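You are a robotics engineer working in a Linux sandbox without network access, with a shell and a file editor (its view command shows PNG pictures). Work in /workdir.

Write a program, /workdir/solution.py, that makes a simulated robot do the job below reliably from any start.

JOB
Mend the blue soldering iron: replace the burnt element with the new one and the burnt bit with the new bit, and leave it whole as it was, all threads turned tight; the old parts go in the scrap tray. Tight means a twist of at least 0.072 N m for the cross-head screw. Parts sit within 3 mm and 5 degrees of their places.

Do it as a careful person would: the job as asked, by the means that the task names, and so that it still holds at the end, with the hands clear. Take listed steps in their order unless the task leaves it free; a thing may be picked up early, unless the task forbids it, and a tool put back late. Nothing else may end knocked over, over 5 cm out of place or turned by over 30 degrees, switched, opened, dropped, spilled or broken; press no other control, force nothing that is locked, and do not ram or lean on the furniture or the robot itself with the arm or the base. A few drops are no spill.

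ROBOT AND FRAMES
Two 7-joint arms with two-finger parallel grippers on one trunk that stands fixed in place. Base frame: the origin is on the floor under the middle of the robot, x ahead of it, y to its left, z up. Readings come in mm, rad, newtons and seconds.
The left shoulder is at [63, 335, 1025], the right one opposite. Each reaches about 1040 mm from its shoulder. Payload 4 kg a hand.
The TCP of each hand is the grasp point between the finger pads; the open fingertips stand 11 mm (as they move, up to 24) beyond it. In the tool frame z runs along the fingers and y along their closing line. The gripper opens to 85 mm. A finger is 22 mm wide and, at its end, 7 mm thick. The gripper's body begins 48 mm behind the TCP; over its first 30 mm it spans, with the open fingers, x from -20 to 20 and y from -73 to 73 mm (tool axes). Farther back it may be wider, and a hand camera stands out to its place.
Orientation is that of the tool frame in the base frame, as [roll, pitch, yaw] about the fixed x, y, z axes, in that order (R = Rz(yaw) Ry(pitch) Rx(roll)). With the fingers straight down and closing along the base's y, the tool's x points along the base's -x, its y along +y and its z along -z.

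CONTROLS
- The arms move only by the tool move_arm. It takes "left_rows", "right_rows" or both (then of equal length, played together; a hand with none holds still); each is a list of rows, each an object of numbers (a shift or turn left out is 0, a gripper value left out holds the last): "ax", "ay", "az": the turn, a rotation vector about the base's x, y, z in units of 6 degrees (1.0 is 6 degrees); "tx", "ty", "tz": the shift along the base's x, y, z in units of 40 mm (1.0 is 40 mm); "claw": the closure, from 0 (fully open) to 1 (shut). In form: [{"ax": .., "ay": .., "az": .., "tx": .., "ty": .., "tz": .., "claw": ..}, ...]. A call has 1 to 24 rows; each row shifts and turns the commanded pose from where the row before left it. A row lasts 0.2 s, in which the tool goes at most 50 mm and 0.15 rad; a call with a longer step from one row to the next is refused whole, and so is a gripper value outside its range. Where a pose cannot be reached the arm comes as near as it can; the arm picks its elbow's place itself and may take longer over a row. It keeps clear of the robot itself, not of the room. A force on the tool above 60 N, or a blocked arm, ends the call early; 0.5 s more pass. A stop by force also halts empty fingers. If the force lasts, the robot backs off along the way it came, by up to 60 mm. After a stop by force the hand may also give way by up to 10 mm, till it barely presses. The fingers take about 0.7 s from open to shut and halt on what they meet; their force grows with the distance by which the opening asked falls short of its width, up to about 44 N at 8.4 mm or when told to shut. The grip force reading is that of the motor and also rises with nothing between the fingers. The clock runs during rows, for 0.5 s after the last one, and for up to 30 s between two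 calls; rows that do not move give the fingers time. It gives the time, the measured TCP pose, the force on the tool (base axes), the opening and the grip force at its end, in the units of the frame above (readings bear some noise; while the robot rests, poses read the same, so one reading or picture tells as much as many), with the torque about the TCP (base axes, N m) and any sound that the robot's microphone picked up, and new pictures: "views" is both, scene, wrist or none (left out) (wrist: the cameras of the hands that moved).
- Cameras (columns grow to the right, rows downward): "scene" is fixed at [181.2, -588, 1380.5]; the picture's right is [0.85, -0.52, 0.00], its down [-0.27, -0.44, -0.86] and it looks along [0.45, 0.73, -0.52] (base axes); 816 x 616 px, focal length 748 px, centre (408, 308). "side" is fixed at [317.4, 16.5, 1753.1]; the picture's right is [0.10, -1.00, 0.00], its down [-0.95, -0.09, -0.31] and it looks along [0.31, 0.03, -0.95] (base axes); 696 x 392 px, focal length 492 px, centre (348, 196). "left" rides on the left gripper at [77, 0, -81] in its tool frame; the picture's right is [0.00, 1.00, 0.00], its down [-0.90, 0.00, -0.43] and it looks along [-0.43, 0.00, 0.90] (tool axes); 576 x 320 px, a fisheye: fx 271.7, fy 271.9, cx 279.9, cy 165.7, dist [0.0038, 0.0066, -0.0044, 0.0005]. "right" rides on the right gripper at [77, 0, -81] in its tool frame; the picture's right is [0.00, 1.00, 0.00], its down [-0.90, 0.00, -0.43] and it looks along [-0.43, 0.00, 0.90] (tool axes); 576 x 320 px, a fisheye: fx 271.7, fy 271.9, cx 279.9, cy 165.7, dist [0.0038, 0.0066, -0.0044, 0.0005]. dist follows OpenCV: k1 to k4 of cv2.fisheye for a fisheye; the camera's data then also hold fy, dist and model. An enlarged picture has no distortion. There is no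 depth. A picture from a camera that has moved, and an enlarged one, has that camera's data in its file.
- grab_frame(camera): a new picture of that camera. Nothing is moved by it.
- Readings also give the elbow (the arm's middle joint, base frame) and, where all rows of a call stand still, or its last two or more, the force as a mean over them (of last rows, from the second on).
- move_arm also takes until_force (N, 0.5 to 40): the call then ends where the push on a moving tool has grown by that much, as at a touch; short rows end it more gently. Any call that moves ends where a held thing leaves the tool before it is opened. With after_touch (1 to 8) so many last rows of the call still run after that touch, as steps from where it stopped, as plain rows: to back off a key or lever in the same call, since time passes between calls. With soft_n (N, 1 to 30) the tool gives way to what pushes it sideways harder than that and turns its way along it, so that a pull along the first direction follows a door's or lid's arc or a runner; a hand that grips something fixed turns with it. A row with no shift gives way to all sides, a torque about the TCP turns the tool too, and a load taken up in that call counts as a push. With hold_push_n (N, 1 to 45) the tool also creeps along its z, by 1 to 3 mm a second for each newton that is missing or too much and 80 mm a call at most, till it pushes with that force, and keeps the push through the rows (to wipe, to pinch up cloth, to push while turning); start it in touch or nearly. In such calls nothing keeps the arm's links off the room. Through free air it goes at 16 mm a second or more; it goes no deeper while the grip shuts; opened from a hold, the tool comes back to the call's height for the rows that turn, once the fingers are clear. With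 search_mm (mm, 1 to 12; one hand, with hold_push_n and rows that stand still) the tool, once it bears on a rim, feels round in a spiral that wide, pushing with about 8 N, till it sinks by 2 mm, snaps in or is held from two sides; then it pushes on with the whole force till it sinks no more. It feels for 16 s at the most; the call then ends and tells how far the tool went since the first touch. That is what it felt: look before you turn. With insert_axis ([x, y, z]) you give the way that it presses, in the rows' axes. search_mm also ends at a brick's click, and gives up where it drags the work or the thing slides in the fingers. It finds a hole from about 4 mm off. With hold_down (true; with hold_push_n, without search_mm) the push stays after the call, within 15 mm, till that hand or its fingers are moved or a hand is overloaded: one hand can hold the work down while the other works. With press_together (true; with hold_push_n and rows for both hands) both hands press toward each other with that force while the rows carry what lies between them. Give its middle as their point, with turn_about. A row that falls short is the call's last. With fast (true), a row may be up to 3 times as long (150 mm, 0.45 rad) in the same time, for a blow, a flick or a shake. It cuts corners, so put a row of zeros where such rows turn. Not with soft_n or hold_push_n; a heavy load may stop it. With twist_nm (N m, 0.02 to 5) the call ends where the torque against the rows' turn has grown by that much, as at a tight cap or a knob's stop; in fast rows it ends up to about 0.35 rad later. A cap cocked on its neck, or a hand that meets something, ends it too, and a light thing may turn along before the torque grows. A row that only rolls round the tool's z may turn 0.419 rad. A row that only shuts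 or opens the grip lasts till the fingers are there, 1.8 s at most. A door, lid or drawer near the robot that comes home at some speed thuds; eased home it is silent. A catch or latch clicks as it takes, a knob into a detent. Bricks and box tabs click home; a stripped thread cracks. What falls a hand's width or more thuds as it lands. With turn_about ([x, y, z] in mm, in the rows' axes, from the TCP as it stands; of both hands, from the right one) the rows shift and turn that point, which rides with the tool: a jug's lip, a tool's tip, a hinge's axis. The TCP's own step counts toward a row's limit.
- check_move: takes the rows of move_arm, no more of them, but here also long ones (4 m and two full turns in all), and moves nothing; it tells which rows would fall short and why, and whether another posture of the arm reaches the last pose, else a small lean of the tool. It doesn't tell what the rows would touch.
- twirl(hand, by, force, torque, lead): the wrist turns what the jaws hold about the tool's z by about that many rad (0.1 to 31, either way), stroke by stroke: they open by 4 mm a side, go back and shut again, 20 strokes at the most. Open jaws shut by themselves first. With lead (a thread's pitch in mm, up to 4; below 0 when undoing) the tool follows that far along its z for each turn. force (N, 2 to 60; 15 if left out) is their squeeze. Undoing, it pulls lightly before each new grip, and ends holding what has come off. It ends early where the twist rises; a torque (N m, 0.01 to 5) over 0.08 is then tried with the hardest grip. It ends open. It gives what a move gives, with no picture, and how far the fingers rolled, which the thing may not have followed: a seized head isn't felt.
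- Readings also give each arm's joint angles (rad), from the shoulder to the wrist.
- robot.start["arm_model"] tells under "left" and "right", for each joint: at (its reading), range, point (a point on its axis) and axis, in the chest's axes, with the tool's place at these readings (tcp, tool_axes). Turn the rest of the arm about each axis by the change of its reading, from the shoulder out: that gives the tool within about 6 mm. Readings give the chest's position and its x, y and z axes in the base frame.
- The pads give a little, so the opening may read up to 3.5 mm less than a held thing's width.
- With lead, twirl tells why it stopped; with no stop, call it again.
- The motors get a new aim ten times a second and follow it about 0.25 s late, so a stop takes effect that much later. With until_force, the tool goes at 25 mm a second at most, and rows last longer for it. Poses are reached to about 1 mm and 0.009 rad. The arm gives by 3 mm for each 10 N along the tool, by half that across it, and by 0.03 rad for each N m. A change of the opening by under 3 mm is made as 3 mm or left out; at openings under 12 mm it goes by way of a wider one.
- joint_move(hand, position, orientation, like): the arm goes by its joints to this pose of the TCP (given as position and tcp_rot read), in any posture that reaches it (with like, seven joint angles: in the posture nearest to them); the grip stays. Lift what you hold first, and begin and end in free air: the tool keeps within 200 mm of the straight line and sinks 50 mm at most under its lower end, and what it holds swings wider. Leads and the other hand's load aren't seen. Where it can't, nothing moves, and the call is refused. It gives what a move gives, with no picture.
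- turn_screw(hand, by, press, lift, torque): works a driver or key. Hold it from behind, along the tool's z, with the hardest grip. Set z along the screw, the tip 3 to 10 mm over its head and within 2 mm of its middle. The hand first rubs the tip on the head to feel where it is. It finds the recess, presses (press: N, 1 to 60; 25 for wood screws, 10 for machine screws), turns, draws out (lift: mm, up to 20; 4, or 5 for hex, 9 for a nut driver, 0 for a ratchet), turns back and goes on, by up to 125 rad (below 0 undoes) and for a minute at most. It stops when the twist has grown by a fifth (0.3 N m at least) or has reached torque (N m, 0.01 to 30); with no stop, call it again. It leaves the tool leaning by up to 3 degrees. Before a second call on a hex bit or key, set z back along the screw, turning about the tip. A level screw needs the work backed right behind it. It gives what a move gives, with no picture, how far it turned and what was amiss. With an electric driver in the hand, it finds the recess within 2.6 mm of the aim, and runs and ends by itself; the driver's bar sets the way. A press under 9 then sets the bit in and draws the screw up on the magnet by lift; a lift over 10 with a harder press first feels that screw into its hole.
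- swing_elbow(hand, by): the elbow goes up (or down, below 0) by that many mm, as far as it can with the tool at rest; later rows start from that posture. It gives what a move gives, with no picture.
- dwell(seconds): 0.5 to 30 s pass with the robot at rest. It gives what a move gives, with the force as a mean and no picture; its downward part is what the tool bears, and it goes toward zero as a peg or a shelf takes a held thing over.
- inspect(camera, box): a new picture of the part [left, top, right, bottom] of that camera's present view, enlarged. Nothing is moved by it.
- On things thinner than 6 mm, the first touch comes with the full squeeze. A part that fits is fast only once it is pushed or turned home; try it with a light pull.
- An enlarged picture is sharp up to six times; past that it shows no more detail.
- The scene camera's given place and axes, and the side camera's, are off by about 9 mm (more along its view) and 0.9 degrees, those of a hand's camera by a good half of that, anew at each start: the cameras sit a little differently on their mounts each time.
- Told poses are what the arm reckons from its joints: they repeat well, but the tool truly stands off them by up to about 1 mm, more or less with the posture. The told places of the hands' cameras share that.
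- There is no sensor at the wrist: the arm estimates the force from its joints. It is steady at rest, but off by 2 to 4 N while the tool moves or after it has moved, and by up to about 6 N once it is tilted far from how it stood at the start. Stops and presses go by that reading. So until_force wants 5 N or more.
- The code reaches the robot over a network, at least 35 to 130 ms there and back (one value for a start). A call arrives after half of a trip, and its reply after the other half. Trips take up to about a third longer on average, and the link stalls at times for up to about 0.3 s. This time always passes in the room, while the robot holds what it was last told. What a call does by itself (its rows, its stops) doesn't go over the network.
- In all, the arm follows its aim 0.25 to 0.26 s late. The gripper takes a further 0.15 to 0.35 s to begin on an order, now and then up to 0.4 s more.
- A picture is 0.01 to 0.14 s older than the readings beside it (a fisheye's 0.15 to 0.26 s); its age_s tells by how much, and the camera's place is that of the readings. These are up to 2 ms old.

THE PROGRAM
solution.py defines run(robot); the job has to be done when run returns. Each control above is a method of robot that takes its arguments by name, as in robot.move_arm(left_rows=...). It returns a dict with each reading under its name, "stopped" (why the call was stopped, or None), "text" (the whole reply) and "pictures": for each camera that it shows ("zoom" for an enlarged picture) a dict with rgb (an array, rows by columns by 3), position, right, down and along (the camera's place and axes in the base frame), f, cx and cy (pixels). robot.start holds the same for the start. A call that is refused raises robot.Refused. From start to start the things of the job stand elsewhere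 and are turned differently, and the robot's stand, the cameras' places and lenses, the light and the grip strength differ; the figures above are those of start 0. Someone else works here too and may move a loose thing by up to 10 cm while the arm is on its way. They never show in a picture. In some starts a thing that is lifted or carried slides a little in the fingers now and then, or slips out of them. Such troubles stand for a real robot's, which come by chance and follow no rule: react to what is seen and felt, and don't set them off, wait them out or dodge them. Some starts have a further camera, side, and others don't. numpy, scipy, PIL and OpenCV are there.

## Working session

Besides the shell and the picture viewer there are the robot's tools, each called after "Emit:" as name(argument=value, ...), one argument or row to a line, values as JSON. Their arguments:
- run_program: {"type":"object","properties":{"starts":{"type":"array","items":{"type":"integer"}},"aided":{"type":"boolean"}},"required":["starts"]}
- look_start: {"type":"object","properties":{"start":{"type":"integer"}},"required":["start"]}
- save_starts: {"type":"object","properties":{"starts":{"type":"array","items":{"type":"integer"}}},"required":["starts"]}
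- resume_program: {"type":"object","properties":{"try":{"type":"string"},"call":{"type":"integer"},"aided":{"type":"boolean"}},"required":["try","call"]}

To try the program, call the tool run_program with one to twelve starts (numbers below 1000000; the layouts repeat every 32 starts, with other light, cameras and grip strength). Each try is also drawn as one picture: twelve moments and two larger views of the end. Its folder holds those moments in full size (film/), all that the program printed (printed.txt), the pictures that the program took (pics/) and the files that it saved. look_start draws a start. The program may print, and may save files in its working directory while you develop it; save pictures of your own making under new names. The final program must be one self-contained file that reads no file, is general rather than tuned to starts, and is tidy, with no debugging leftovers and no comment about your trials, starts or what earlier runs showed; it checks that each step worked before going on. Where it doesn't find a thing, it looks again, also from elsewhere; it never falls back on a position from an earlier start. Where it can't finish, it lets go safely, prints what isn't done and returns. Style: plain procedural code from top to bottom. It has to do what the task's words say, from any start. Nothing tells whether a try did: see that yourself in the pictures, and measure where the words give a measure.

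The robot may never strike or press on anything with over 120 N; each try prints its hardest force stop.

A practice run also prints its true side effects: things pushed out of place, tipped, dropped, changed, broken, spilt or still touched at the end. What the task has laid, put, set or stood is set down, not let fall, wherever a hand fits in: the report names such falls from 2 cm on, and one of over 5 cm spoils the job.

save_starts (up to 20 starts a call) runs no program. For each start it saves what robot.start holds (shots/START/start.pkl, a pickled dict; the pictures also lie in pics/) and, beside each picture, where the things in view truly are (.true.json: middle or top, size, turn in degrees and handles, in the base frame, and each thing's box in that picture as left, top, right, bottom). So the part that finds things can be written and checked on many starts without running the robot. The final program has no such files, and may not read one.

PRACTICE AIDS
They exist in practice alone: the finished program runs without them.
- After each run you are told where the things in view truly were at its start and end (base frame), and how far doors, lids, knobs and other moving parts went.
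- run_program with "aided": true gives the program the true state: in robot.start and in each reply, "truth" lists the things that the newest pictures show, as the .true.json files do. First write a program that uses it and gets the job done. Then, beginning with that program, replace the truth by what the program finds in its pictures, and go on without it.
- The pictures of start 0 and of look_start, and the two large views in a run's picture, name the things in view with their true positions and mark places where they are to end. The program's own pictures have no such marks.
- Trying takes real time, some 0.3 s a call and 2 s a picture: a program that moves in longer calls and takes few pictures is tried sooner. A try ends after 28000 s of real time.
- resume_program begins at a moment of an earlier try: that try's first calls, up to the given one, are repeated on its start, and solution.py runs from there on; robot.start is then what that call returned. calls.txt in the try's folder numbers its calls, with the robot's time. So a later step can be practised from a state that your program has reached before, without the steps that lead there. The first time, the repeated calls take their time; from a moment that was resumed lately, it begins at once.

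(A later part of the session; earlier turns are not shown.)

```bash
cd /workdir && cat src/p7.py
```

```text
# ---------------------------------------------------------------- taking, carrying and setting down

# Grips as (tilt of the tool against the part's axis, height on the part, where that point lies in the tool frame).
GRIPS = {
    ("screw", "standing"): [(74, 11.5, (-11.7, 0, 22.1)), (66, 11.5, (-11.4, 0, 23.6))],
    ("screw", "lying"): [(90, 11.5, (-11, 0, 21.5))],
    ("bit", "standing"): [(75, 39, (0, 0, 18)), (62, 41, (0, 0, 18))],
    ("bit", "lying"): [(90, 39, (0, 0, 21.5))],
    ("element", "standing"): [(tilt, 32, (0, 0, 15)) for tilt in (70, 58)] + [(80, 65, (0, 0, 15))],
    ("element", "lying"): [(75, 32, (0, 0, 15)), (88, 55, (0, 0, 15))],
    ("driver", "lying"): [(90, 86, (0, 0, 13))],
}
OPENING = {"screw": 17, "bit": 22, "element": 40, "driver": 42}
DEEPEST = {"screw": 9.5, "bit": 23, "element": 11, "driver": 0}      # how far a part goes into a hole


def grip_pose(frame, toward, tilt, height, spot):
    """The tool's pose for a grip on a round part, with the wrist in the direction toward."""
    axes = frame[1] @ tool_axes(bearing(toward @ frame[1]), tilt)
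    return place(frame, (0, 0, height)) - axes @ spot, axes


def stands(frame):
    return frame[1][2, 2] > 0.7


def on_iron(frame):
    off = frame[0] - things["iron"][0]
    return np.linalg.norm(off[:2]) < 30 and off[2] > -20


def rise_of(frame):
    """How far over the flange there is something to see, if the work is on the iron."""
    return max((frame[0] - things["iron"][0])[2], 0)


def clear_of_tube(name, frame, tool):
    """A screw on the iron can be reached only from the outside."""
    if kind_of(name) != "screw" or not on_iron(frame):
        return True
    return unit((frame[0] - things["iron"][0])[:2]) @ unit(-tool[1][:2, 2]) > np.cos(np.radians(21))


def ways_to_take(name, grip):
    """Directions for the wrist, and for each the route into the grip and up."""
    frame = things[name]
    towards = [heading(side) for side in range(0, 360, 10)] if stands(frame) else [UP]
    tools = [(toward, grip_pose(frame, toward, *grip)) for toward in towards]
    tools = [(toward, tool) for toward, tool in tools if clear_of_tube(name, frame, tool)]
    return [toward for toward, _ in tools], [[backed(tool, 55), tool, shifted(tool, 30 * UP)] for _, tool in tools]


def ways_to_set(name, grasp, goals):
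    """Numbers and spins of the goals, and for each the route: look-out, before, above, at the goal and away."""
    kind, choices, routes = kind_of(name), [], []
    for number, goal in enumerate(goals):
        spins = range(0, 360, 60 if kind == "element" else 10) if stands(goal) else [bearing(UP @ goal[1]) - bearing(-grasp[1][2])]
        for spin in spins:
            tool = join(spun(goal, spin), invert(grasp))
            if clear_of_tube(name, goal, tool):
                above = shifted(tool, (DEEPEST[kind] + 14 if stands(goal) else 100) * UP)
                before = look_out = shifted(above, -70 * stands(goal) * unit(tool[1][:, 2] * (1, 1, 0)))
                if on_iron(goal):
                    look_out = things["iron"][0] - tool[1] @ (-10, 55 * (kind == "element"), 125), tool[1]
                choices.append((number, spin))
                routes.append([look_out, before, above, tool, backed(tool, 55)])
    return choices, routes


def choose_grip(name, goals, hands):
    """The hand and the grip that do best both for taking the thing and for setting it at one of the goals."""
    kind, rated = kind_of(name), []
    for hand in hands:
        for rank, grip in enumerate(GRIPS[kind, "standing" if stands(things[name]) else "lying"]):
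            routes = ways_to_take(name, grip)[1]
            cost = rate_routes(hand, routes, OPENING[kind], [name])[0].min() + 0.4 * rank
            if goals and cost < 15:
                grasp = join(invert(routes[0][1]), things[name])
                cost += rate_routes(hand, ways_to_set(name, grasp, goals)[1], OPENING[kind], [name])[0].min()
            rated.append((cost, hand, grip))
    return min(rated, key=lambda each: each[0])[1:]


def see_grasp(hand, view=None, spread=(1.5, 0.3, 1.5, 0.3, 2, 0.3)):
    """Measure how the held thing lies between the fingers; spread is in the tool's axes. Tell whether it was seen."""
    name, grasp = held[hand]
    shape = SHAPES[kind_of(name)]
    view = view or look(hand, place(join(pose(hand), grasp), shape["spot"]), shape["size"] + 15)
    tool = view["tool"] if view["hand"] == hand else pose(hand)
    parts = [("pivot", join(tool, upright((0, 0, 16)))), (kind_of(name), join(tool, grasp))]
    near, far = refine([view], parts, spread), refine([view], parts, 2.5 * np.array(spread))
    frame, quality = far if far[1] > near[1] + 0.08 else near
    if quality > 0.3:
        held[hand] = name, join(invert(tool), carried(parts, frame)[1][1])
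    return quality > 0.3


def grip_and_lift(hand, name, tool, spot):
    """Move into the grip, shut the fingers and lift; tell whether the thing came along."""
    kind = kind_of(name)
    if move_to(hand, backed(tool, 30)) or move_to(hand, backed(tool, 3), step=5, until_force=8):
        return False
    settle(hand, spot, place(tool, spot), 0.7, 3)
    set_fingers(hand, 0)
    if abs(width(hand) - THICKNESS[kind]) > 0.35 * THICKNESS[kind]:
        return False
    frame, host = things.pop(name), hosts.pop(name, None)
    state["taken from"] = frame
    sideways = (place(tool, spot) - place(pose(hand), spot)) @ tool[1][:, 1]
    held[hand] = name, shifted(join(invert(pose(hand)), frame), -sideways * Y)
    if shift_by(hand, (DEEPEST[kind] + 12) * UP, step=4, until_force=20):
        del held[hand]
        things[name] = frame
        hosts.update({name: host} if host else {})
    return hand in held


def take(name, goals=(), hands=HANDS):
    """Find a thing, grip it and lift it clear; gives the hand."""
    kind = kind_of(name)
    for _ in range(6):
        hand, grip = choose_grip(name, goals, hands)
        park(other_hand(hand))
        set_fingers(hand, OPENING[kind])
        towards, routes = ways_to_take(name, grip)
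        best = begin_route(hand, routes, OPENING[kind], [name])
        if not confirm(hand, name, rise_of(things[name])):
            continue
        tool, planned = grip_pose(things[name], towards[best], *grip), routes[best][1]
        if close(tool, planned, 10, 7):
            if grip_and_lift(hand, name, tool, grip[2]):
                return hand
            set_fingers(hand, OPENING[kind])
            move_to(hand, backed(tool, 55))
    raise Failed("the %s could not be taken" % name)


def lower_into(hand, goal, depth):
    """Put the held part's foot into a hole of that depth, trying a little to each side if it lands on the rim."""
    foot, axes = held[hand][1][0], pose(hand)[1]
    forward, across = unit(axes[:, 2] * (1, 1, 0)), axes[:, 1]
    for off in (0, 1.3 * forward, -1.3 * forward, 1.3 * across, -1.3 * across):
        mouth = goal[0] + depth * UP + off
        for height in (8, 5):
            shift_by(hand, mouth + height * UP - place(pose(hand), foot))
        settle(hand, foot, mouth + 2.5 * UP, 0.6, 3)
        shift_by(hand, -(depth + 6) * UP, step=2, until_force=6)
        short = (place(pose(hand), foot) - goal[0])[2]
        if 1 < short < depth - 3:
            shift_by(hand, -(short + 4) * UP, step=2, until_force=12, soft_n=3)
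            short = (place(pose(hand), foot) - goal[0])[2]
        if short < 2.4:
            return True
        shift_by(hand, (depth - short + 10) * UP, step=4)
    return False


def deliver(hand, host, seats, depth=0):
    """Set the held thing on one of the seats, given in the host's frame, and let go; depth is that of a seat's hole."""
    name = held[hand][0]
    kind = kind_of(name)
    for _ in range(6):
        goals = [join(things[host], seat) if host else seat for seat in seats]
        choices, routes = ways_to_set(name, held[hand][1], goals)
        best = begin_route(hand, routes, width(hand))
        (number, spin), (_, before, _, planned, _) = choices[best], routes[best]
        if host and not confirm(hand, host, rise_of(goals[number])):
            continue
        see_grasp(hand)
        goal = spun(join(things[host], seats[number]) if host else seats[number], spin)
        tool = join(goal, invert(held[hand][1]))
        if not close(tool, planned, 10, 2.5):
            continue
        if depth:
            move_to(hand, before)
            done = not move_to(hand, shifted(tool, (DEEPEST[kind] + 14) * UP), until_force=10) and lower_into(hand, goal, depth)
        else:
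            move_to(hand, shifted(tool, 15 * UP), until_force=10)
            shift_by(hand, -35 * UP, step=3, until_force=6)
            done = (pose(hand)[0] - tool[0])[2] < 6
        if done:
            del held[hand]
            things[name] = goal
            hosts.update({name: host} if depth else {})
            set_fingers(hand, OPENING[kind])
            move_to(hand, backed(pose(hand), 55 if depth else 90), step=15)
            return
        shift_by(hand, 15 * UP)
    raise Failed("the %s could not be set down" % name)
```

```bash
cd /workdir && cat src/p8.py src/p9.py src/dev.py mk.sh lg.sh ed.py
```

```text
# ---------------------------------------------------------------- the driver

def driver_grip(hand, frame):
    """The right hand takes the driver across its collar, the left one from behind."""
    if hand == "right":
        return grip_pose(frame, UP, *GRIPS["driver", "lying"][0])
    return join(spun(frame, bearing(UP @ frame[1])), upright((0, 0, 43)))


def pass_driver(giver):
    """Hand the driver over to the other hand; if that fails, the giver keeps it."""
    taker, meeting = other_hand(giver), (np.array([450, 30, state["bench"] + 220]), tool_axes(90, 88))
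    park(taker)
    set_fingers(taker, 60)
    begin_route(giver, [[driver_grip(giver, meeting)]], width(giver))
    see_grasp(giver, spread=(2, 0.5, 2, 0.5, 2, 0.5))
    frame = join(pose(giver), held[giver][1])
    begin_route(taker, [[backed(driver_grip(taker, frame), 75)]], 60)
    found, quality = refine([look(taker, place(frame, (0, 0, 70)), 90)], [("driver", frame)], (2, 2, 2, 0.7, 0.7, 0))
    frame = found if quality > 0.3 else frame
    tool = driver_grip(taker, frame)
    stopped = move_to(taker, tool, step=8, until_force=10)
    settle(taker, (0, 0, 0), tool[0], 0.8, 2)
    set_fingers(taker, 60 if stopped else 0)
    check_grip(giver)
    if not 20 < width(taker) < 38:
        set_fingers(taker, 60)
        move_to(taker, backed(tool, 75))
        return
    held[taker] = "driver", join(invert(pose(taker)), frame)
    del held[giver]
    set_fingers(giver, 60)
    move_to(giver, backed(pose(giver), 75))
    check_grip(taker)


def driver_tip():
    return place(held["left"][1], (0, 0, 204))


def spin_driver(axis, degrees, rise=0, **how):
    """Turn the driver about its tip, rising by so much meanwhile; tell whether that was stopped."""
    calls = 1 if how.get("fast") else 3
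    count = int(abs(degrees) / 13) + 1
    rows = [row(axis * rise / count / calls, axis * np.radians(degrees) / count / calls)] * count + [row()] * 2
    return any(play("left", rows, turn_about=(pose("left")[1] @ driver_tip()).tolist(), **how) for _ in range(calls))


def take_stations(name, way):
    """The right hand goes to watch a screw from the side, the left one holds the driver high over it.

    The driver leans toward the shoulder as far as the arm's reach asks for. Gives the tool's axes for the work.
    """
    head, iron = place(join(things["iron"], screw_seat(name, LOOSE)), (0, 0, 19)), things["iron"][0]
    sides = [bearing(head - iron) + s * a for s in (-1, 1) for a in range(60, 121, 10)]
    watches = [[(head + 5 * UP - tool_axes(side, 78) @ (15, 0, 90), tool_axes(side, 78))] for side in sides]
    side = sides[begin_route("right", watches, width("right"))]
    inward = bearing(chain("left", reading("left", "joint angles")[None])[2][0, 1] - head)
    options, routes = [], []
    for lean, aside in [(0, 0), *itertools.product((2.5, 5, 7, 9, 11), (-25, 0, 25))]:
        hinge = heading(inward + 90 + aside)
        leant = about(hinge, lean)
        if np.linalg.norm((head + 80 * leant @ UP - iron)[:2]) < 15.5:
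            continue
        for roll in side + np.add.outer((90, 270), (-25, 0, 25)).ravel():
            turns = [leant @ tool_axes(roll + way * quarter, 0) for quarter in (0, 90, 180, 270)]
            stations = [(95, about(hinge, 9) @ turns[0])] + [(15, axes) for axes in turns]
            routes.append([(head + height * UP - axes @ driver_tip(), axes) for height, axes in stations])
            options.append((0.04 * lean ** 2, turns[0]))
    return options[begin_route("left", routes, width("left"), extra=np.array([cost for cost, _ in options]))][1]


def watch(name, offset, spread=(2.5, 0.05, 3, 0.02, 1.5, 0)):
    """See the driver's tip and the screw from the side; gives how high the screw stands over its tight place."""
    view = look("right", place(things[name], (0, 0, 32)), 48)
    view["tool"] = shifted(view["tool"], offset)
    if not see_grasp("left", view, spread):
        raise Failed("the driver's tip is not seen")
    seat = join(things["iron"], screw_seat(name, TIGHT))
    frame, quality = refine([view], [("screw", (np.r_[seat[0][:2], things[name][0][2]], seat[1]))], (0.3, 0.3, 1, 0, 0, 0))
    if quality < 0.3:
        raise Failed("the %s is not seen" % name)
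    things[name] = frame
    return (frame[0] - seat[0])[2]


def driver_sits_well():
    position, axes = held["left"][1]
    grip = position + 43 * axes[:, 2]
    return abs(grip[0]) < 6 and -12 < grip[2] < 16 and axes[2, 2] > np.cos(np.radians(4))


def stroke(name, axis, way, **how):
    """One turn of the driver through 270 degrees; gives the twist it ended with and how deep the tip was in the head."""
    head, start = place(things[name], (0, 0, 19)), pose("left")[1]
    shift_by("left", head + 5 * axis - place(pose("left"), driver_tip()))
    settle("left", driver_tip(), head + 2 * axis, 0.8, 3)
    play("left", [row(-4.5 * axis)] * 2 + [row()])
    stopped = spin_driver(axis, 270 * way, 0.6 * way, **how)
    twist = -way * reading("left", "moment") @ axis if stopped else 0
    depth = (head - place(pose("left"), driver_tip())) @ axis
    turned = (way * np.degrees(turn_between(start, pose("left")[1]) @ axis) + 30) % 360 - 30
    shift_by("left", 16 * axis)
    spin_driver(axis, -way * (turned if stopped else 270), fast=True)
    return twist, depth


def drive(name, way):
    """Undo (way 1) or tighten (way -1) a screw; tell whether that is done, or the driver has to be gripped anew."""
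    axes = take_stations(name, way)
    axis, high = -axes[:, 2], pose("left")
    sight("left", "iron")
    move_to("left", (place(things[name], (0, 0, 19)) + 18 * axis - axes @ driver_tip(), axes), step=8, until_force=10)
    if not sight("left", "iron"):
        raise Failed("the iron is not seen")
    seen, quality = refine([look("right", things["iron"][0] + 10 * UP, 48)], parts_of(group("iron")), (2, 2, 2, 0, 0, 0.3))
    offset = things["iron"][0] - seen[0]
    watch(name, offset)
    shift_by("left", place(things[name], (0, 0, 19)) + 12 * axis - place(pose("left"), driver_tip()))
    spin_driver(axis, 90 * way, fast=True)
    watch(name, offset, (0.05, 1, 0.05, 0.5, 0.02, 0))
    spin_driver(axis, -90 * way, fast=True)
    spare_strokes, twist = 2, 0
    for _ in range(30):
        height = watch(name, offset)
        done = twist > 0.45 and height < 1 if way < 0 else height > 4.2 and spare_strokes == 0
        if done or not driver_sits_well():
            move_to("left", high, step=10)
            return done
        if way > 0:
            twist, depth = stroke(name, axis, way, fast=True)
            spare_strokes = max(spare_strokes - (height > 4.2 and depth > 1.5), 0)
        else:
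            twist, depth = stroke(name, axis, way, twist_nm=0.5, **({"fast": True} if height > 1.2 else {}))
    move_to("left", high, step=10)
    raise Failed("the %s does not turn" % name)


def drive_all(way, names=SCREWS):
    """Fetch the driver, undo or tighten the screws, and put the driver back."""
    waiting = list(names)
    for _ in range(40):
        try:
            if not held:
                take("driver", hands=["right"])
                state.setdefault("driver's place", shifted(state["taken from"], 6 * UP))
            elif "right" in held and not waiting:
                park("left")
                deliver("right", None, [state["driver's place"]])
                del state["driver's place"]
                park("right")
                return
            elif "right" in held:
                pass_driver("right")
            elif not waiting or not driver_sits_well():
                pass_driver("left")
            elif drive(waiting[0], way):
                del waiting[0]
        except Dropped as lost:
            hunt(*lost.args)
    raise Failed("the work with the driver could not be finished")


# ---------------------------------------------------------------- the job

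def lying(kind, across, flipped):
    """A part's pose just over the tray's floor."""
    tilt, height, _ = SHAPES[kind]["rests"][-1]
    axes = about(UP, 180 * flipped) @ about(Y, tilt)
    return np.array([0, across, 14 + height]) - axes @ (0, 0, SHAPES[kind]["profile"][-1][0] / 2), axes


def in_tray(name):
    middle = place(things[name], SHAPES[kind_of(name)]["spot"])
    return (np.abs(place(invert(things["tray"]), middle)) < (72, 52, 35)).all()


def carry(name, host, seats, depth=0):
    """Take a part to one of the seats on a host, and see that it is there."""
    for _ in range(6):
        try:
            hand = take(name, [join(things[host], seat) for seat in seats])
            deliver(hand, host, seats, depth)
            placed = confirm(hand, name, rise_of(things[name])) if depth else confirm(hand, host) and in_tray(name)
            park(hand)
        except Dropped as lost:
            hunt(*lost.args)
            placed = False
        if placed or host == "rack" or host == "tray" and in_tray(name):
            return
    raise Failed("the %s does not stay on the %s" % (name, host))


def steps():
    yield "finding the things", survey, ()
    yield "scrapping the burnt bit", carry, ("old bit", "tray", [lying("bit", -30, flipped) for flipped in (0, 1)])
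    yield "undoing the screws", drive_all, (1,)
    for name, x in zip(SCREWS, (-60, -30, 0)):
        yield "taking out the " + name, carry, (name, "rack", [upright((x, 0, 12.5))], 9.5)
    yield "scrapping the burnt element", carry, ("old element", "tray", [lying("element", 14, flipped) for flipped in (0, 1)])
    yield "fitting the new element", carry, ("new element", "iron", [upright(ELEMENT_SEAT)], 10.5)
    for name in reversed(SCREWS):
        yield "putting in the " + name, carry, (name, "iron", [screw_seat(name, LOOSE)], 4.5)
    yield "tightening the screws", drive_all, (-1,)
    yield "fitting the new bit", carry, ("new bit", "iron", [upright(BIT_SEAT)], 22.5)


def run(robot):
    state.update(robot=robot, now=robot.start, arms=robot.start["arm_model"], bench=745.0, mounts=dict.fromkeys(HANDS, MOUNT))
    for title, step, args in steps():
        step(*args)


# ================= development only
import pickle
np.set_printoptions(precision=2, suppress=True, linewidth=200)
TRUE = {}
LOG = []
MOVES = []
_call = call
def call(name, **args):
    r = _call(name, **args)
    state['calls'] = state.get('calls', 0) + 1
    seen = {}
    for t in r.get('truth') or []:
        seen.setdefault(t['name'], []).append(t)
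    TRUE.update(seen)
    if 'left_position' in r and name != 'inspect': MOVES.append((state['calls'], name, r['time_s'], {k: r[k] for k in r if k.startswith(('left_', 'right_'))}))
    if r.get('stopped'): print('   STOP', state['calls'], name, r['stopped'].replace('the force on the tool changed by as much as was asked','TOUCH').split('; the commanded')[0][:130])
    extra = [l for l in r['text'].split('\n') if not l.startswith(('left_', 'right_', 'chest', 'time_s', 'stopped', 'truth', 'left joints', 'right joints')) and l.strip()]
    if extra and name not in ('inspect', 'grab_frame'): print('   TEXT', name, [e[:200] for e in extra])
    return r
_snap = snap
def snap(hand, box):
    v = _snap(hand, box)
    v['n'] = state['calls']; v['tag'] = state.get('tag'); v['true'] = {k: list(t) for k, t in TRUE.items()}
    v['things'] = dict(things); v['held'] = dict(held)
    LOG.append(dict(v, rgb=cv2.imencode('.jpg', v['rgb'], [cv2.IMWRITE_JPEG_QUALITY, 97, cv2.IMWRITE_JPEG_SAMPLING_FACTOR, cv2.IMWRITE_JPEG_SAMPLING_FACTOR_444])[1]))
    return v
def say(tag, h):
    print(tag, 'c', state['calls'], 't', state['now']['time_s'], h, pose(h)[0], 'F', reading(h, 'wrist_force'), 'M', reading(h, 'moment'), 'w', width(h), 'q', reading(h, 'joint angles'))
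def dump():
    keys = ('hand', 'tool', 'opening', 'f', 'centre', 'rgb', 'n', 'tag', 'true', 'things', 'held')
    pickle.dump(dict(views=[{k: v[k] for k in keys} for v in LOG], true=TRUE, moves=MOVES, hosts=hosts, state={k: v for k, v in state.items() if k not in ('robot', 'now')},
                     now={k: v for k, v in state['now'].items() if k != 'pictures'}, things=things, held=held), open('D.pkl', 'wb'))
_log = open('log.txt', 'w')
def print(*a, **k):
    _log.write(' '.join(str(v) for v in a) + '\n'); _log.flush()
def nearest(name, xy):
    return min(TRUE[name], key=lambda t: np.hypot(*(np.array(t['centre'][:2]) - xy[:2])))
def _fmt(x):
    if isinstance(x, tuple) and len(x) == 2 and isinstance(x[1], np.ndarray) and x[1].shape == (3, 3):
        return '<%s z%s>' % (np.round(x[0], 1), np.round(x[1][:, 2], 3))
    if isinstance(x, np.ndarray) and x.ndim == 2: return ''
    if isinstance(x, dict): return 'view%s' % x.get('n') if 'rgb' in x else str(x)
    if isinstance(x, (list, tuple)): return '(' + ','.join(_fmt(v) for v in x[:4]) + (',..)' if len(x) > 4 else ')')
    if isinstance(x, (float, np.floating)): return '%.2f' % x
    return str(x)
_depth = [0]
def trace(name, after=None, args=True, pre=False):
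    f = globals()[name]
    def g(*a, **k):
        if pre: print(' ' * _depth[0] + '>' + name, _fmt(a) if args else '', 'c', state.get('calls'), 't', state['now']['time_s'])
        _depth[0] += 1
        try: r = f(*a, **k)
        finally: _depth[0] -= 1
        if not pre or r is not None or after: print(' ' * _depth[0] + name, _fmt(a) if args and not pre else '', '->', _fmt(r), after(r, *a, **k) if after else '')
        return r
    globals()[name] = g
FITS = []
_refine = refine
def refine(views, parts, spread):
    r = _refine(views, parts, spread)
    if not state.get('searching') and parts[0][0] != 'pad':
        FITS.append(([v['n'] for v in views], [v['tool'] for v in views], parts, tuple(spread), r, dict(things), {h: (n, join(pose(h), g)) for h, (n, g) in held.items()}))
        print(' ' * _depth[0] + 'fit#%d' % (len(FITS) - 1), 'v', [v['n'] for v in views], [k for k, _ in parts[:2]], 'q %.2f' % r[1], 'd', (r[0][0] - parts[0][1][0]) @ parts[0][1][1], np.degrees(turn_between(parts[0][1][1], r[0][1])) @ parts[0][1][1])
    return r
_search = search
def search(*a):
    state['searching'] = True
    r = _search(*a)
    state['searching'] = False
    print(' ' * _depth[0] + 'search', a[1][0][0], _fmt(r))
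    return r
_rate = rate_routes
_begin = begin_route
def begin_route(hand, routes, opening, skip=(), extra=0):
    c, p = _rate(hand, routes, opening, skip); b = int(np.argmin(c + extra))
    if c[b] > 2.5: print(' ' * _depth[0] + 'route', hand, b, 'cost %.1f' % c[b], routes[b][0][0], p[b])
    globals()['rate_routes'] = lambda *a: (c, p)
    try: return _begin(hand, routes, opening, skip, extra)
    finally: globals()['rate_routes'] = _rate
TN = {'old bit': 'burnt bit', 'old element': 'burnt element', 'driver': 'cross screwdriver'}
def truth(name, p):
    n = 'cross-head screw' if 'screw' in name else TN.get(name, name)
    if n not in TRUE: return ''
    t = nearest(n, p); return 'TRUE %s %s tilt %s yaw %s' % (t['centre'], t.get('foot_top_z'), t.get('tilt'), t.get('yaw'))
def hf(h): return join(pose(h), held[h][1]) if h in held else None
for n in ('take', 'deliver', 'pass_driver', 'drive', 'hunt'): trace(n, pre=True, args=n != 'deliver')
trace('choose_grip', args=False)
trace('grip_and_lift', args=False, after=lambda r, h, *a: 'w %s F %s' % (width(h), reading(h, 'wrist_force')))
trace('lower_into', args=False, after=lambda r, h, g, d: 'foot-goal %s F %s %s' % (hf(h)[0] - g[0], reading(h, 'wrist_force'), truth(held[h][0], g[0])))
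trace('stroke', args=False, after=lambda r, n, *a, **k: 't %s q7 %s %s' % (state['now']['time_s'], reading('left', 'joint angles')[6], truth(n, things[n][0])))
trace('take_stations', args=False, after=lambda r, *a: 'lean %.1f' % np.degrees(np.arccos(-r[2, 2])))
trace('confirm')
trace('watch', args=False, after=lambda r, *a: 'tip %s grip %s' % (driver_tip(), place(held['left'][1], (0, 0, 43))))
_dump = dump
def dump():
    _dump(); pickle.dump(FITS, open('F.pkl', 'wb'))
def run(robot):
    import traceback, copy
    t0 = time.time()
    state.update(robot=robot, now=robot.start, bench=745.0, mounts=dict.fromkeys(HANDS, MOUNT), calls=0)
    first = 0
    if RESUME:
        first = RESUME[1]; s, a, b, c = pickle.load(open('/workdir/runs/%s/cp%d.pkl' % RESUME, 'rb'))
        state.update(s); things.update(a); hosts.update(b); held.update(c)
    else: state['arms'] = robot.start['arm_model']
    try:
        for k, (title, step, args) in enumerate(steps()):
            if k < first or k in SKIP: continue
            if k > LAST: break
            pickle.dump(({k: v for k, v in state.items() if k not in ('robot', 'now')}, things, hosts, held), open('cp%d.pkl' % k, 'wb'))
            print('=== step', k, title, 'call', state['calls'], 't', state['now']['time_s'], 'real', int(time.time() - t0))
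            state['tag'] = 'survey' if k == 0 else str(k)
            step(*args)
        print('=== END call', state['calls'], 't', state['now']['time_s'], 'real', int(time.time() - t0))
        pickle.dump(({k: v for k, v in state.items() if k not in ('robot', 'now')}, things, hosts, held), open('cp%d.pkl' % k, 'wb'))
    except Exception:
        print(traceback.format_exc()[-1500:])
    dump()
#!/bin/bash
# usage: mk.sh LAST "SKIP" "RESUME"
cd /workdir
cat src/p[1-9].py src/dev.py > solution.py
echo "LAST=${1:-99}; SKIP=[${2}]; RESUME=${3:-None}" >> solution.py
python -c "import ast;ast.parse(open('/workdir/solution.py').read())" && wc -l solution.py
#!/bin/bash
# lg.sh RUN FROMSTEP [TOSTEP] : compact log
awk -v a="=== step $2 " -v b="=== step ${3:-99} " 'index($0,a){p=1} index($0,b){p=0} p' /workdir/runs/$1/log.txt | grep -v "^  fit#.*\(driver\|screw\)\|~~~\|\^^^" | sed 's/  */ /g' | cut -c1-${W:-170}
def sub(f,a,b):
    f='/workdir/src/'+f+'.py'; s=open(f).read(); assert s.count(a)==1,(f,a,s.count(a)); open(f,'w').write(s.replace(a,b))
```

```bash
cd /workdir && ls runs | tail -30; for s in 0 1 3 5; do echo "##### $s"; W=150 ./lg.sh 025_start$s 2 | tail -70; done
```

```text
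014_start0
015_start0
016_start0
017_start0
017_start1
017_start2
017_start3
018_start0
019_start0
020_start0
020_start1
020_start20
020_start7
021_start0
021_start1
021_start2
021_start3
022_start0
022_start1
022_start2
022_start3
023_start0
023_start1
023_start2
023_start3
024_start2
025_start0
025_start1
025_start3
025_start5
##### 0
=== step 2 undoing the screws call 55 t 146.5 real 234
>take (driver) c 55 t 146.5
 choose_grip -> (right,(90,86,(0,0,13))) 
 search driver (<[ 526.6 -226.7 757.4] z[-0.29 0.96 -0.04]>,0.58)
 confirm (right,driver,0) -> True 
 grip_and_lift -> True w 27.2 F [ 1.3 -3.2 -0.3]
take -> right 
>pass_driver (right) c 65 t 160.4
 fit#7 v [68] ['pivot', 'driver'] q 0.68 d [ 0.74 -0.05 1.91] [-0. 0.06 0.24]
 fit#8 v [68] ['pivot', 'driver'] q 0.65 d [-1.33 0.25 5.58] [-0.02 -3.63 0.51]
 fit#9 v [71] ['driver'] q 0.54 d [-0.68 1.26 -0.64] [-0.37 -0.14 -0. ]
>drive (first screw,1) c 76 t 188.3
 take_stations -> lean 0.0
 fit#10 v [84] ['iron', 'element'] q 0.80 d [ 2.76 -0.64 1.79] [-0. -0. 0.31]
 fit#11 v [86] ['iron', 'element'] q 0.83 d [ 0.4 -0.09 0.04] [0. 0. 0.07]
 fit#12 v [87] ['iron', 'element'] q 0.79 d [-2.52 -0.03 0.01] [0. 0. 0.01]
 watch -> -0.15 tip [ -4.28 -0.76 161.84] grip [-0.41 -0.14 0.89]
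 watch -> -0.18 tip [ -4.28 -1.26 161.84] grip [-0.41 -0.44 0.89]
 watch -> -0.19 tip [ -4.07 -1.26 161.69] grip [-0.45 -0.44 0.73]
 stroke -> (0,1.16) t 237.0 q7 2.361 TRUE [603.0, 120.0, 882.0] [873.0, 892.0] tilt 0 yaw 108.0
 watch -> 0.17 tip [ -5.48 -1.26 162.34] grip [-0.76 -0.44 1.41]
 stroke -> (0,1.79) t 252.6 q7 2.351 TRUE [603.0, 120.0, 883.0] [873.0, 893.0] tilt 0 yaw 18.0
 watch -> 0.55 tip [ -6.23 -1.26 161.59] grip [-0.58 -0.44 0.69]
 stroke -> (0,0.76) t 268.3 q7 2.356 TRUE [603.0, 120.0, 884.0] [874.0, 893.0] tilt 0 yaw -75.0
 watch -> 1.28 tip [ -6.21 -1.26 162. ] grip [-0.11 -0.44 1.12]
 stroke -> (0,1.23) t 284.0 q7 2.342 TRUE [603.0, 120.0, 884.0] [875.0, 894.0] tilt 0 yaw -167.0
 watch -> 1.89 tip [ -6.21 -1.26 161.89] grip [-0.02 -0.44 1.01]
 stroke -> (0,1.41) t 301.4 q7 2.351 TRUE [603.0, 120.0, 885.0] [875.0, 894.0] tilt 0 yaw 103.0
 watch -> 2.51 tip [ -6.39 -1.26 161.7 ] grip [-0.07 -0.44 0.83]
 stroke -> (0,1.28) t 317.2 q7 2.344 TRUE [603.0, 120.0, 885.0] [876.0, 895.0] tilt 0 yaw 13.0
 watch -> 3.10 tip [ -6.35 -1.26 161.85] grip [-0.02 -0.44 0.98]
 stroke -> (0,1.28) t 333.1 q7 2.358 TRUE [603.0, 120.0, 886.0] [876.0, 895.0] tilt 0 yaw -78.0
 watch -> 3.66 tip [ -5.94 -1.26 161.33] grip [ 0.11 -0.44 0.44]
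 stroke -> (0,0.71) t 348.8 q7 2.36 TRUE [603.0, 120.0, 887.0] [877.0, 896.0] tilt 0 yaw -169.0
 watch -> 4.19 tip [ -6.27 -1.26 161.55] grip [-0.07 -0.44 0.67]
 stroke -> (0,1.20) t 364.4 q7 2.351 TRUE [603.0, 120.0, 887.0] [877.0, 896.0] tilt 0 yaw 104.0
 watch -> 4.61 tip [ 0.38 -1.26 155.66] grip [ 0.77 -0.44 -5.34]
 stroke -> (0,0.83) t 381.8 q7 2.377 TRUE [603.0, 120.0, 887.0] [877.0, 896.0] tilt 0 yaw -33.0
 watch -> 4.68 tip [ -2.07 -1.26 155.77] grip [ 0.19 -0.44 -5.21]
 stroke -> (0,1.32) t 397.5 q7 2.347 TRUE [603.0, 120.0, 887.0] [877.0, 896.0] tilt 0 yaw -130.0
 watch -> 4.71 tip [ -1.91 -1.26 155.39] grip [ 0.48 -0.44 -5.59]
 stroke -> (0,0.86) t 413.2 q7 2.363 TRUE [603.0, 120.0, 887.0] [877.0, 896.0] tilt 0 yaw 140.0
 watch -> 4.78 tip [ -1.9 -1.26 155.7 ] grip [ 0.61 -0.44 -5.28]
 stroke -> (0,1.03) t 428.8 q7 2.344 TRUE [603.0, 120.0, 887.0] [877.0, 896.0] tilt 0 yaw 43.0
 watch -> 4.85 tip [ 2.81 -1.26 154.56] grip [ 1.57 -0.44 -6.44]
 stroke -> (0,1.78) t 444.5 q7 2.36 TRUE [603.0, 120.0, 887.0] [877.0, 896.0] tilt 0 yaw -75.0
 watch -> 4.79 tip [ 3.25 -1.26 154.92] grip [ 1.85 -0.44 -6.07]
 stroke -> (0,2.09) t 462.0 q7 2.367 TRUE [603.0, 120.0, 887.0] [877.0, 896.0] tilt 0 yaw -165.0
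Traceback (most recent call last):
 File "solution.py", line 1378, in run
 step(*args)
 File "solution.py", line 1209, in drive_all
 elif drive(waiting[0], way):
 File "solution.py", line 1317, in g
 try: r = f(*a, **k)
 File "solution.py", line 1177, in drive
 height = watch(name, offset)
 File "solution.py", line 1317, in g
 try: r = f(*a, **k)
 File "solution.py", line 1134, in watch
 raise Failed("the %s is not seen" % name)
<run_path>.Failed: the first screw is not seen

##### 1
=== step 2 undoing the screws call 57 t 144.0 real 242
>take (driver) c 57 t 144.0
 choose_grip -> (right,(90,86,(0,0,13))) 
 search driver (<[ 470.6 -259.4 757.6] z[-0.01 1. -0.03]>,0.64)
 confirm (right,driver,0) -> True 
 grip_and_lift -> True w 27.1 F [ 0.6 -0.6 0.8]
take -> right 
>pass_driver (right) c 65 t 156.5
 fit#7 v [68] ['pivot', 'driver'] q 0.68 d [ 0.54 -0. 0.46] [-0. 0.35 -0.01]
 fit#8 v [68] ['pivot', 'driver'] q 0.63 d [-1.91 0.15 4.79] [-0.02 -4.49 0.35]
 fit#9 v [71] ['driver'] q 0.69 d [ 0.44 0.46 -0.59] [-0.02 0.16 -0. ]
>drive (first screw,1) c 77 t 184.1
 take_stations -> lean 0.0
 fit#10 v [86] ['iron', 'element'] q 0.83 d [ 0.7 -0.4 1.04] [-0. -0. 0.1]
 fit#11 v [88] ['iron', 'element'] q 0.84 d [-0.03 -0.01 0.41] [-0. -0. 0.01]
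 fit#12 v [89] ['iron', 'element'] q 0.74 d [-0.32 -0.32 -0.52] [0. 0. 0.05]
 watch -> -0.12 tip [ -3.51 -0.88 160.5 ] grip [-0.43 -0.71 -0.47]
 watch -> -0.18 tip [ -3.51 -0.14 160.5 ] grip [-0.43 -0.45 -0.47]
 watch -> -0.12 tip [ -4.25 -0.14 161.13] grip [-0.76 -0.45 0.17]
 stroke -> (0,2.20) t 233.3 q7 1.951 TRUE [553.0, 120.0, 882.0] [873.0, 892.0] tilt 0 yaw 131.0
 watch -> 0.31 tip [ -5.44 -0.14 161.34] grip [-1.18 -0.45 0.39]
 stroke -> (0,2.14) t 248.4 q7 1.958 TRUE [553.0, 120.0, 883.0] [874.0, 893.0] tilt 0 yaw 41.0
 watch -> 0.92 tip [ -7.19 -0.14 161.39] grip [-1.27 -0.45 0.5 ]
 stroke -> (0,2.61) t 263.4 q7 1.937 TRUE [553.0, 120.0, 884.0] [874.0, 893.0] tilt 0 yaw -49.0
 watch -> 1.57 tip [ -8.66 -0.14 161.28] grip [-0.99 -0.45 0.47]
 stroke -> (0,2.19) t 278.4 q7 1.939 TRUE [553.0, 120.0, 884.0] [875.0, 894.0] tilt 0 yaw -139.0
 watch -> 2.07 tip [-10.16 -0.14 161.23] grip [-1.11 -0.45 0.49]
 stroke -> (0,2.26) t 293.4 q7 1.95 TRUE [553.0, 120.0, 885.0] [875.0, 894.0] tilt 0 yaw 131.0
 watch -> 2.65 tip [-11.84 -0.14 161.29] grip [-1.07 -0.45 0.65]
 stroke -> (0,2.48) t 309.9 q7 1.923 TRUE [553.0, 120.0, 885.0] [876.0, 895.0] tilt 0 yaw 41.0
 watch -> 3.22 tip [-13.52 -0.14 161.22] grip [-0.9 -0.45 0.72]
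drive -> False 
>pass_driver (left) c 141 t 313.1
8, in run
 step(*args)
 File "solution.py", line 1208, in drive_all
 pass_driver("left")
 File "solution.py", line 1317, in g
 try: r = f(*a, **k)
 File "solution.py", line 1067, in pass_driver
 begin_route(giver, [[driver_grip(giver, meeting)]], width(giver))
 File "solution.py", line 1343, in begin_route
 try: return _begin(hand, routes, opening, skip, extra)
 File "solution.py", line 330, in begin_route
 travel(hand, postures[best])
 File "solution.py", line 317, in travel
 stopped = call("joint_move", hand=hand, position=at[0].tolist(), like=angles.tolist(),
 orientation=Rotation.from_matrix(facing[0]).as_euler("xyz").tolist())["stopped"]
 File "solution.py", line 1274, in call
 r = _call(name, **args)
 File "solution.py", line 103, in call
 reply = getattr(state["robot"], name)(**args)
Refused: it found no way there; nothing moved

##### 3
 stroke -> (0,1.77) t 331.0 q7 2.496 TRUE [653.0, 70.0, 884.0] [875.0, 894.0] tilt 0 yaw -99.0
 watch -> 2.27 tip [ 3.91 0.08 162.59] grip [1.16 0.41 1.61]
 stroke -> (0,1.46) t 347.0 q7 2.498 TRUE [653.0, 70.0, 885.0] [875.0, 894.0] tilt 0 yaw 171.0
 watch -> 2.85 tip [ 3.84 0.08 162.96] grip [1.16 0.41 1.99]
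 stroke -> (0,1.58) t 362.8 q7 2.491 TRUE [653.0, 70.0, 886.0] [876.0, 895.0] tilt 0 yaw 81.0
 watch -> 3.45 tip [ 3.25 0.08 162.95] grip [1.1 0.41 1.97]
 stroke -> (0,1.88) t 378.4 q7 2.489 TRUE [653.0, 70.0, 886.0] [877.0, 896.0] tilt 0 yaw -9.0
 watch -> 4.05 tip [ 3.7 0.08 162.61] grip [1.38 0.41 1.63]
 stroke -> (0,1.27) t 394.3 q7 2.487 TRUE [653.0, 70.0, 887.0] [877.0, 896.0] tilt 0 yaw -99.0
 watch -> 4.61 tip [ 2.92 0.08 162.69] grip [1.3 0.41 1.7 ]
 stroke -> (0,2.13) t 410.2 q7 2.489 TRUE [653.0, 70.0, 887.0] [877.0, 896.0] tilt 0 yaw 173.0
 watch -> 4.81 tip [ 2.46 0.08 162.86] grip [1.32 0.41 1.87]
 stroke -> (0,2.38) t 427.6 q7 2.478 TRUE [653.0, 70.0, 887.0] [877.0, 896.0] tilt 0 yaw 85.0
 watch -> 4.90 tip [ 2.46 0.08 162.67] grip [1.34 0.41 1.68]
drive -> True 
>drive (second screw,1) c 190 t 431.2
 take_stations -> lean 9.0
 fit#53 v [195] ['iron', 'element'] q 0.74 d [-0.12 -0. 0.12] [-0. -0. -0.12]
 fit#54 v [197] ['iron', 'element'] q 0.76 d [ 0.35 0.18 -0.1 ] [-0. -0. -0.05]
 fit#55 v [198] ['iron', 'element'] q 0.73 d [-0.94 -0.42 0.01] [ 0. -0. 0.03]
 watch -> -0.01 tip [ 2.53 0.08 162.64] grip [1.56 0.41 1.64]
 watch -> 0.10 tip [ 2.53 -0.4 162.64] grip [1.56 0.34 1.65]
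 watch -> 0.02 tip [ 2.47 -0.4 162.4 ] grip [1.28 0.34 1.4 ]
 stroke -> (0,1.43) t 468.3 q7 2.581 TRUE [686.0, 51.0, 883.0] [873.0, 892.0] tilt 0 yaw 164.0
 watch -> 0.43 tip [ 2.29 -0.4 162.77] grip [1.02 0.34 1.78]
 stroke -> (0,1.67) t 484.3 q7 2.606 TRUE [686.0, 51.0, 883.0] [874.0, 893.0] tilt 0 yaw 74.0
 watch -> 1.08 tip [ 1.1 -0.4 162.48] grip [0.53 0.34 1.48]
 stroke -> (0,1.45) t 500.1 q7 2.595 TRUE [686.0, 51.0, 884.0] [874.0, 893.0] tilt 0 yaw -15.0
 watch -> 1.60 tip [ 0.16 -0.4 162.66] grip [0.53 0.34 1.66]
 stroke -> (0,1.46) t 515.8 q7 2.588 TRUE [686.0, 51.0, 884.0] [875.0, 894.0] tilt 0 yaw -105.0
 watch -> 2.21 tip [ -0.3 -0.4 162.5] grip [0.63 0.34 1.5 ]
 stroke -> (0,1.55) t 531.6 q7 2.594 TRUE [686.0, 51.0, 885.0] [875.0, 894.0] tilt 0 yaw 165.0
 watch -> 2.81 tip [ -0.86 -0.4 161.82] grip [0.68 0.34 0.82]
 stroke -> (0,1.01) t 548.9 q7 2.592 TRUE [686.0, 51.0, 886.0] [876.0, 895.0] tilt 0 yaw 75.0
 watch -> 3.45 tip [ -2.07 -0.4 162.58] grip [0.67 0.34 1.6 ]
 stroke -> (0,1.87) t 564.7 q7 2.59 TRUE [686.0, 51.0, 886.0] [877.0, 896.0] tilt 0 yaw -15.0
 watch -> 3.99 tip [ -2.58 -0.4 162.49] grip [0.71 0.34 1.53]
 stroke -> (0,1.24) t 580.5 q7 2.588 TRUE [686.0, 51.0, 887.0] [877.0, 896.0] tilt 0 yaw -105.0
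 watch -> 4.57 tip [ -3.19 -0.4 162.45] grip [0.72 0.34 1.5 ]
 stroke -> (0,2.21) t 597.0 q7 2.574 TRUE [686.0, 51.0, 887.0] [877.0, 896.0] tilt 0 yaw 167.0
 watch -> 4.62 tip [ -2.89 -0.4 162.65] grip [1.18 0.34 1.7 ]
 stroke -> (0,2.40) t 612.9 q7 2.58 TRUE [686.0, 51.0, 887.0] [877.0, 896.0] tilt 0 yaw 77.0
 watch -> 4.71 tip [ -0.67 -0.4 161.45] grip [1.72 0.34 0.46]
drive -> True 
>drive (third screw,1) c 278 t 616.4
py", line 1317, in g
 try: r = f(*a, **k)
 File "solution.py", line 1162, in drive
 axes = take_stations(name, way)
 File "solution.py", line 1317, in g
 try: r = f(*a, **k)
 File "solution.py", line 1109, in take_stations
 side = sides[begin_route("right", watches, width("right"))]
 File "solution.py", line 1343, in begin_route
 try: return _begin(hand, routes, opening, skip, extra)
 File "solution.py", line 330, in begin_route
 travel(hand, postures[best])
 File "solution.py", line 317, in travel
 stopped = call("joint_move", hand=hand, position=at[0].tolist(), like=angles.tolist(),
 orientation=Rotation.from_matrix(facing[0]).as_euler("xyz").tolist())["stopped"]
 File "solution.py", line 1274, in call
 r = _call(name, **args)
 File "solution.py", line 103, in call
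 reply = getattr(state["robot"], name)(**args)
Refused: it found no way there; nothing moved

##### 5
 take_stations -> lean 9.0
 fit#97 v [289] ['iron', 'element'] q 0.81 d [-0.81 0.87 -0.47] [ 0. -0. -0.08]
 fit#98 v [291] ['iron', 'element'] q 0.79 d [ 0.8 -0.36 0.89] [ 0. 0. -0.06]
 fit#99 v [292] ['iron', 'element'] q 0.70 d [-1.24 -0.4 1.28] [0. 0. 0.05]
 watch -> 0.14 tip [ -4.43 -0.35 161.69] grip [-0.61 -0.82 0.74]
 watch -> 0.18 tip [ -4.42 -1.78 161.69] grip [-0.61 -1.25 0.73]
 watch -> 0.18 tip [ -3.96 -1.78 160.5 ] grip [-0.77 -1.25 -0.46]
 stroke -> (0,1.10) t 640.9 q7 2.429 TRUE [636.0, -49.0, 883.0] [873.0, 892.0] tilt 0 yaw 176.0
 watch -> 0.21 tip [ -5.16 -1.79 160.76] grip [-1.57 -1.25 -0.2 ]
 stroke -> (0,0.70) t 656.2 q7 2.461 TRUE [636.0, -49.0, 883.0] [874.0, 893.0] tilt 0 yaw 85.0
 watch -> 0.72 tip [ -6.89 -1.79 161.5 ] grip [-2. -1.25 0.57]
 stroke -> (0,1.44) t 671.5 q7 2.443 TRUE [636.0, -49.0, 884.0] [874.0, 893.0] tilt 0 yaw -5.0
 watch -> 1.30 tip [ -7.76 -1.79 161.41] grip [-1.05 -1.25 0.55]
 stroke -> (0,1.36) t 686.9 q7 2.442 TRUE [636.0, -49.0, 884.0] [875.0, 894.0] tilt 0 yaw -95.0
 watch -> 1.87 tip [ -8.81 -1.79 161.33] grip [-0.54 -1.25 0.54]
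 stroke -> (0,1.34) t 702.1 q7 2.457 TRUE [636.0, -49.0, 885.0] [875.0, 894.0] tilt 0 yaw 175.0
 watch -> 2.47 tip [ -9.52 -1.79 161.11] grip [-0.59 -1.25 0.35]
 stroke -> (0,1.24) t 719.0 q7 2.447 TRUE [636.0, -49.0, 886.0] [876.0, 895.0] tilt 0 yaw 85.0
 watch -> 3.12 tip [ -9.75 -1.79 161.15] grip [-0.4 -1.25 0.43]
 stroke -> (0,1.19) t 734.4 q7 2.424 TRUE [636.0, -49.0, 886.0] [877.0, 896.0] tilt 0 yaw -6.0
 watch -> 3.69 tip [ -9.92 -1.79 161.37] grip [-0.22 -1.25 0.67]
 stroke -> (0,1.29) t 749.7 q7 2.456 TRUE [636.0, -49.0, 887.0] [877.0, 896.0] tilt 0 yaw -95.0
 watch -> 4.30 tip [-10.05 -1.79 160.96] grip [-0.23 -1.25 0.26]
 stroke -> (0,1.65) t 765.1 q7 2.442 TRUE [636.0, -49.0, 887.0] [877.0, 896.0] tilt 0 yaw 174.0
 watch -> 4.36 tip [ -9.97 -1.79 161.08] grip [-0.1 -1.25 0.39]
 stroke -> (0,1.87) t 780.4 q7 2.436 TRUE [636.0, -49.0, 887.0] [877.0, 896.0] tilt 0 yaw 82.0
 watch -> 4.57 tip [ -9.96 -1.79 161.08] grip [ 0.01 -1.25 0.39]
drive -> True 
>drive (third screw,1) c 373 t 783.6
 take_stations -> lean 9.0
 fit#139 v [383] ['iron', 'element'] q 0.80 d [ 0.11 0.16 -0.38] [ 0. -0. 0.12]
 fit#140 v [385] ['iron', 'element'] q 0.84 d [-0.13 -0.14 -1.23] [ 0. -0. 0.07]
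 fit#141 v [386] ['iron', 'element'] q 0.82 d [-0.74 -0.62 2.16] [0. 0. 0.02]
 watch -> -0.03 tip [-10.74 -1.79 163.1 ] grip [-1.02 -1.25 2.39]
 watch -> -0.02 tip [-10.74 -0.66 163.1 ] grip [-1.02 -0.62 2.39]
 watch -> -0.02 tip [ -9.8 -0.66 162.66] grip [-0.98 -0.62 1.9 ]
 stroke -> (0,1.65) t 836.1 q7 1.375 TRUE [636.0, -11.0, 883.0] [873.0, 892.0] tilt 0 yaw 155.0
 watch -> 0.46 tip [ -9.62 -0.66 162.88] grip [-1.17 -0.62 2.1 ]
 stroke -> (0,1.60) t 852.0 q7 1.365 TRUE [636.0, -11.0, 883.0] [874.0, 893.0] tilt 0 yaw 65.0
 watch -> 1.02 tip [ -9.44 -0.66 162.95] grip [-1.1 -0.62 2.17]
 stroke -> (0,1.73) t 868.5 q7 1.375 TRUE [636.0, -11.0, 884.0] [874.0, 893.0] tilt 0 yaw -25.0
 watch -> 1.61 tip [ -9.41 -0.66 162.63] grip [-1.02 -0.62 1.85]
 stroke -> (0,1.58) t 883.7 q7 1.377 TRUE [636.0, -11.0, 884.0] [875.0, 894.0] tilt 0 yaw -115.0
 watch -> 2.20 tip [ -9. -0.66 163.87] grip [-0.92 -0.62 3.07]
 stroke -> (0,2.65) t 898.6 q7 1.37 TRUE [636.0, -11.0, 885.0] [875.0, 894.0] tilt 0 yaw 155.0
 watch -> 2.82 tip [ -9.79 -0.66 162.98] grip [-1.31 -0.62 2.2 ]
 stroke -> (0,1.77) t 915.2 q7 1.361 TRUE [636.0, -11.0, 886.0] [876.0, 895.0] tilt 0 yaw 65.0
 watch -> 3.43 tip [ -9.92 -0.66 163.37] grip [-1.29 -0.62 2.6 ]
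 stroke -> (0,2.19) t 931.8 q7 1.379 TRUE [636.0, -11.0, 886.0] [877.0, 896.0] tilt 0 yaw -25.0
 watch -> 3.97 tip [ -9.72 -0.66 162.79] grip [-1.08 -0.62 2.02]
 stroke -> (0,1.57) t 947.3 q7 1.363 TRUE [636.0, -11.0, 887.0] [877.0, 896.0] tilt 0 yaw -115.0
 watch -> 4.59 tip [ -9.53 -0.66 162.62] grip [-1.12 -0.62 1.84]
 stroke -> (0,2.15) t 962.4 q7 1.36 TRUE [636.0, -11.0, 887.0] [877.0, 896.0] tilt 0 yaw 155.0
 watch -> 4.82 tip [ -9.91 -0.66 162.96] grip [-1.32 -0.62 2.19]
 stroke -> (0,2.70) t 977.3 q7 1.363 TRUE [636.0, -11.0, 887.0] [877.0, 896.0] tilt 0 yaw 62.0
Traceback (most recent call last):
 File "solution.py", line 1378, in run
 step(*args)
 File "solution.py", line 1209, in drive_all
 elif drive(waiting[0], way):
 File "solution.py", line 1317, in g
 try: r = f(*a, **k)
 File "solution.py", line 1177, in drive
 height = watch(name, offset)
 File "solution.py", line 1317, in g
 try: r = f(*a, **k)
 File "solution.py", line 1134, in watch
 raise Failed("the %s is not seen" % name)
<run_path>.Failed: the third screw is not seen
```

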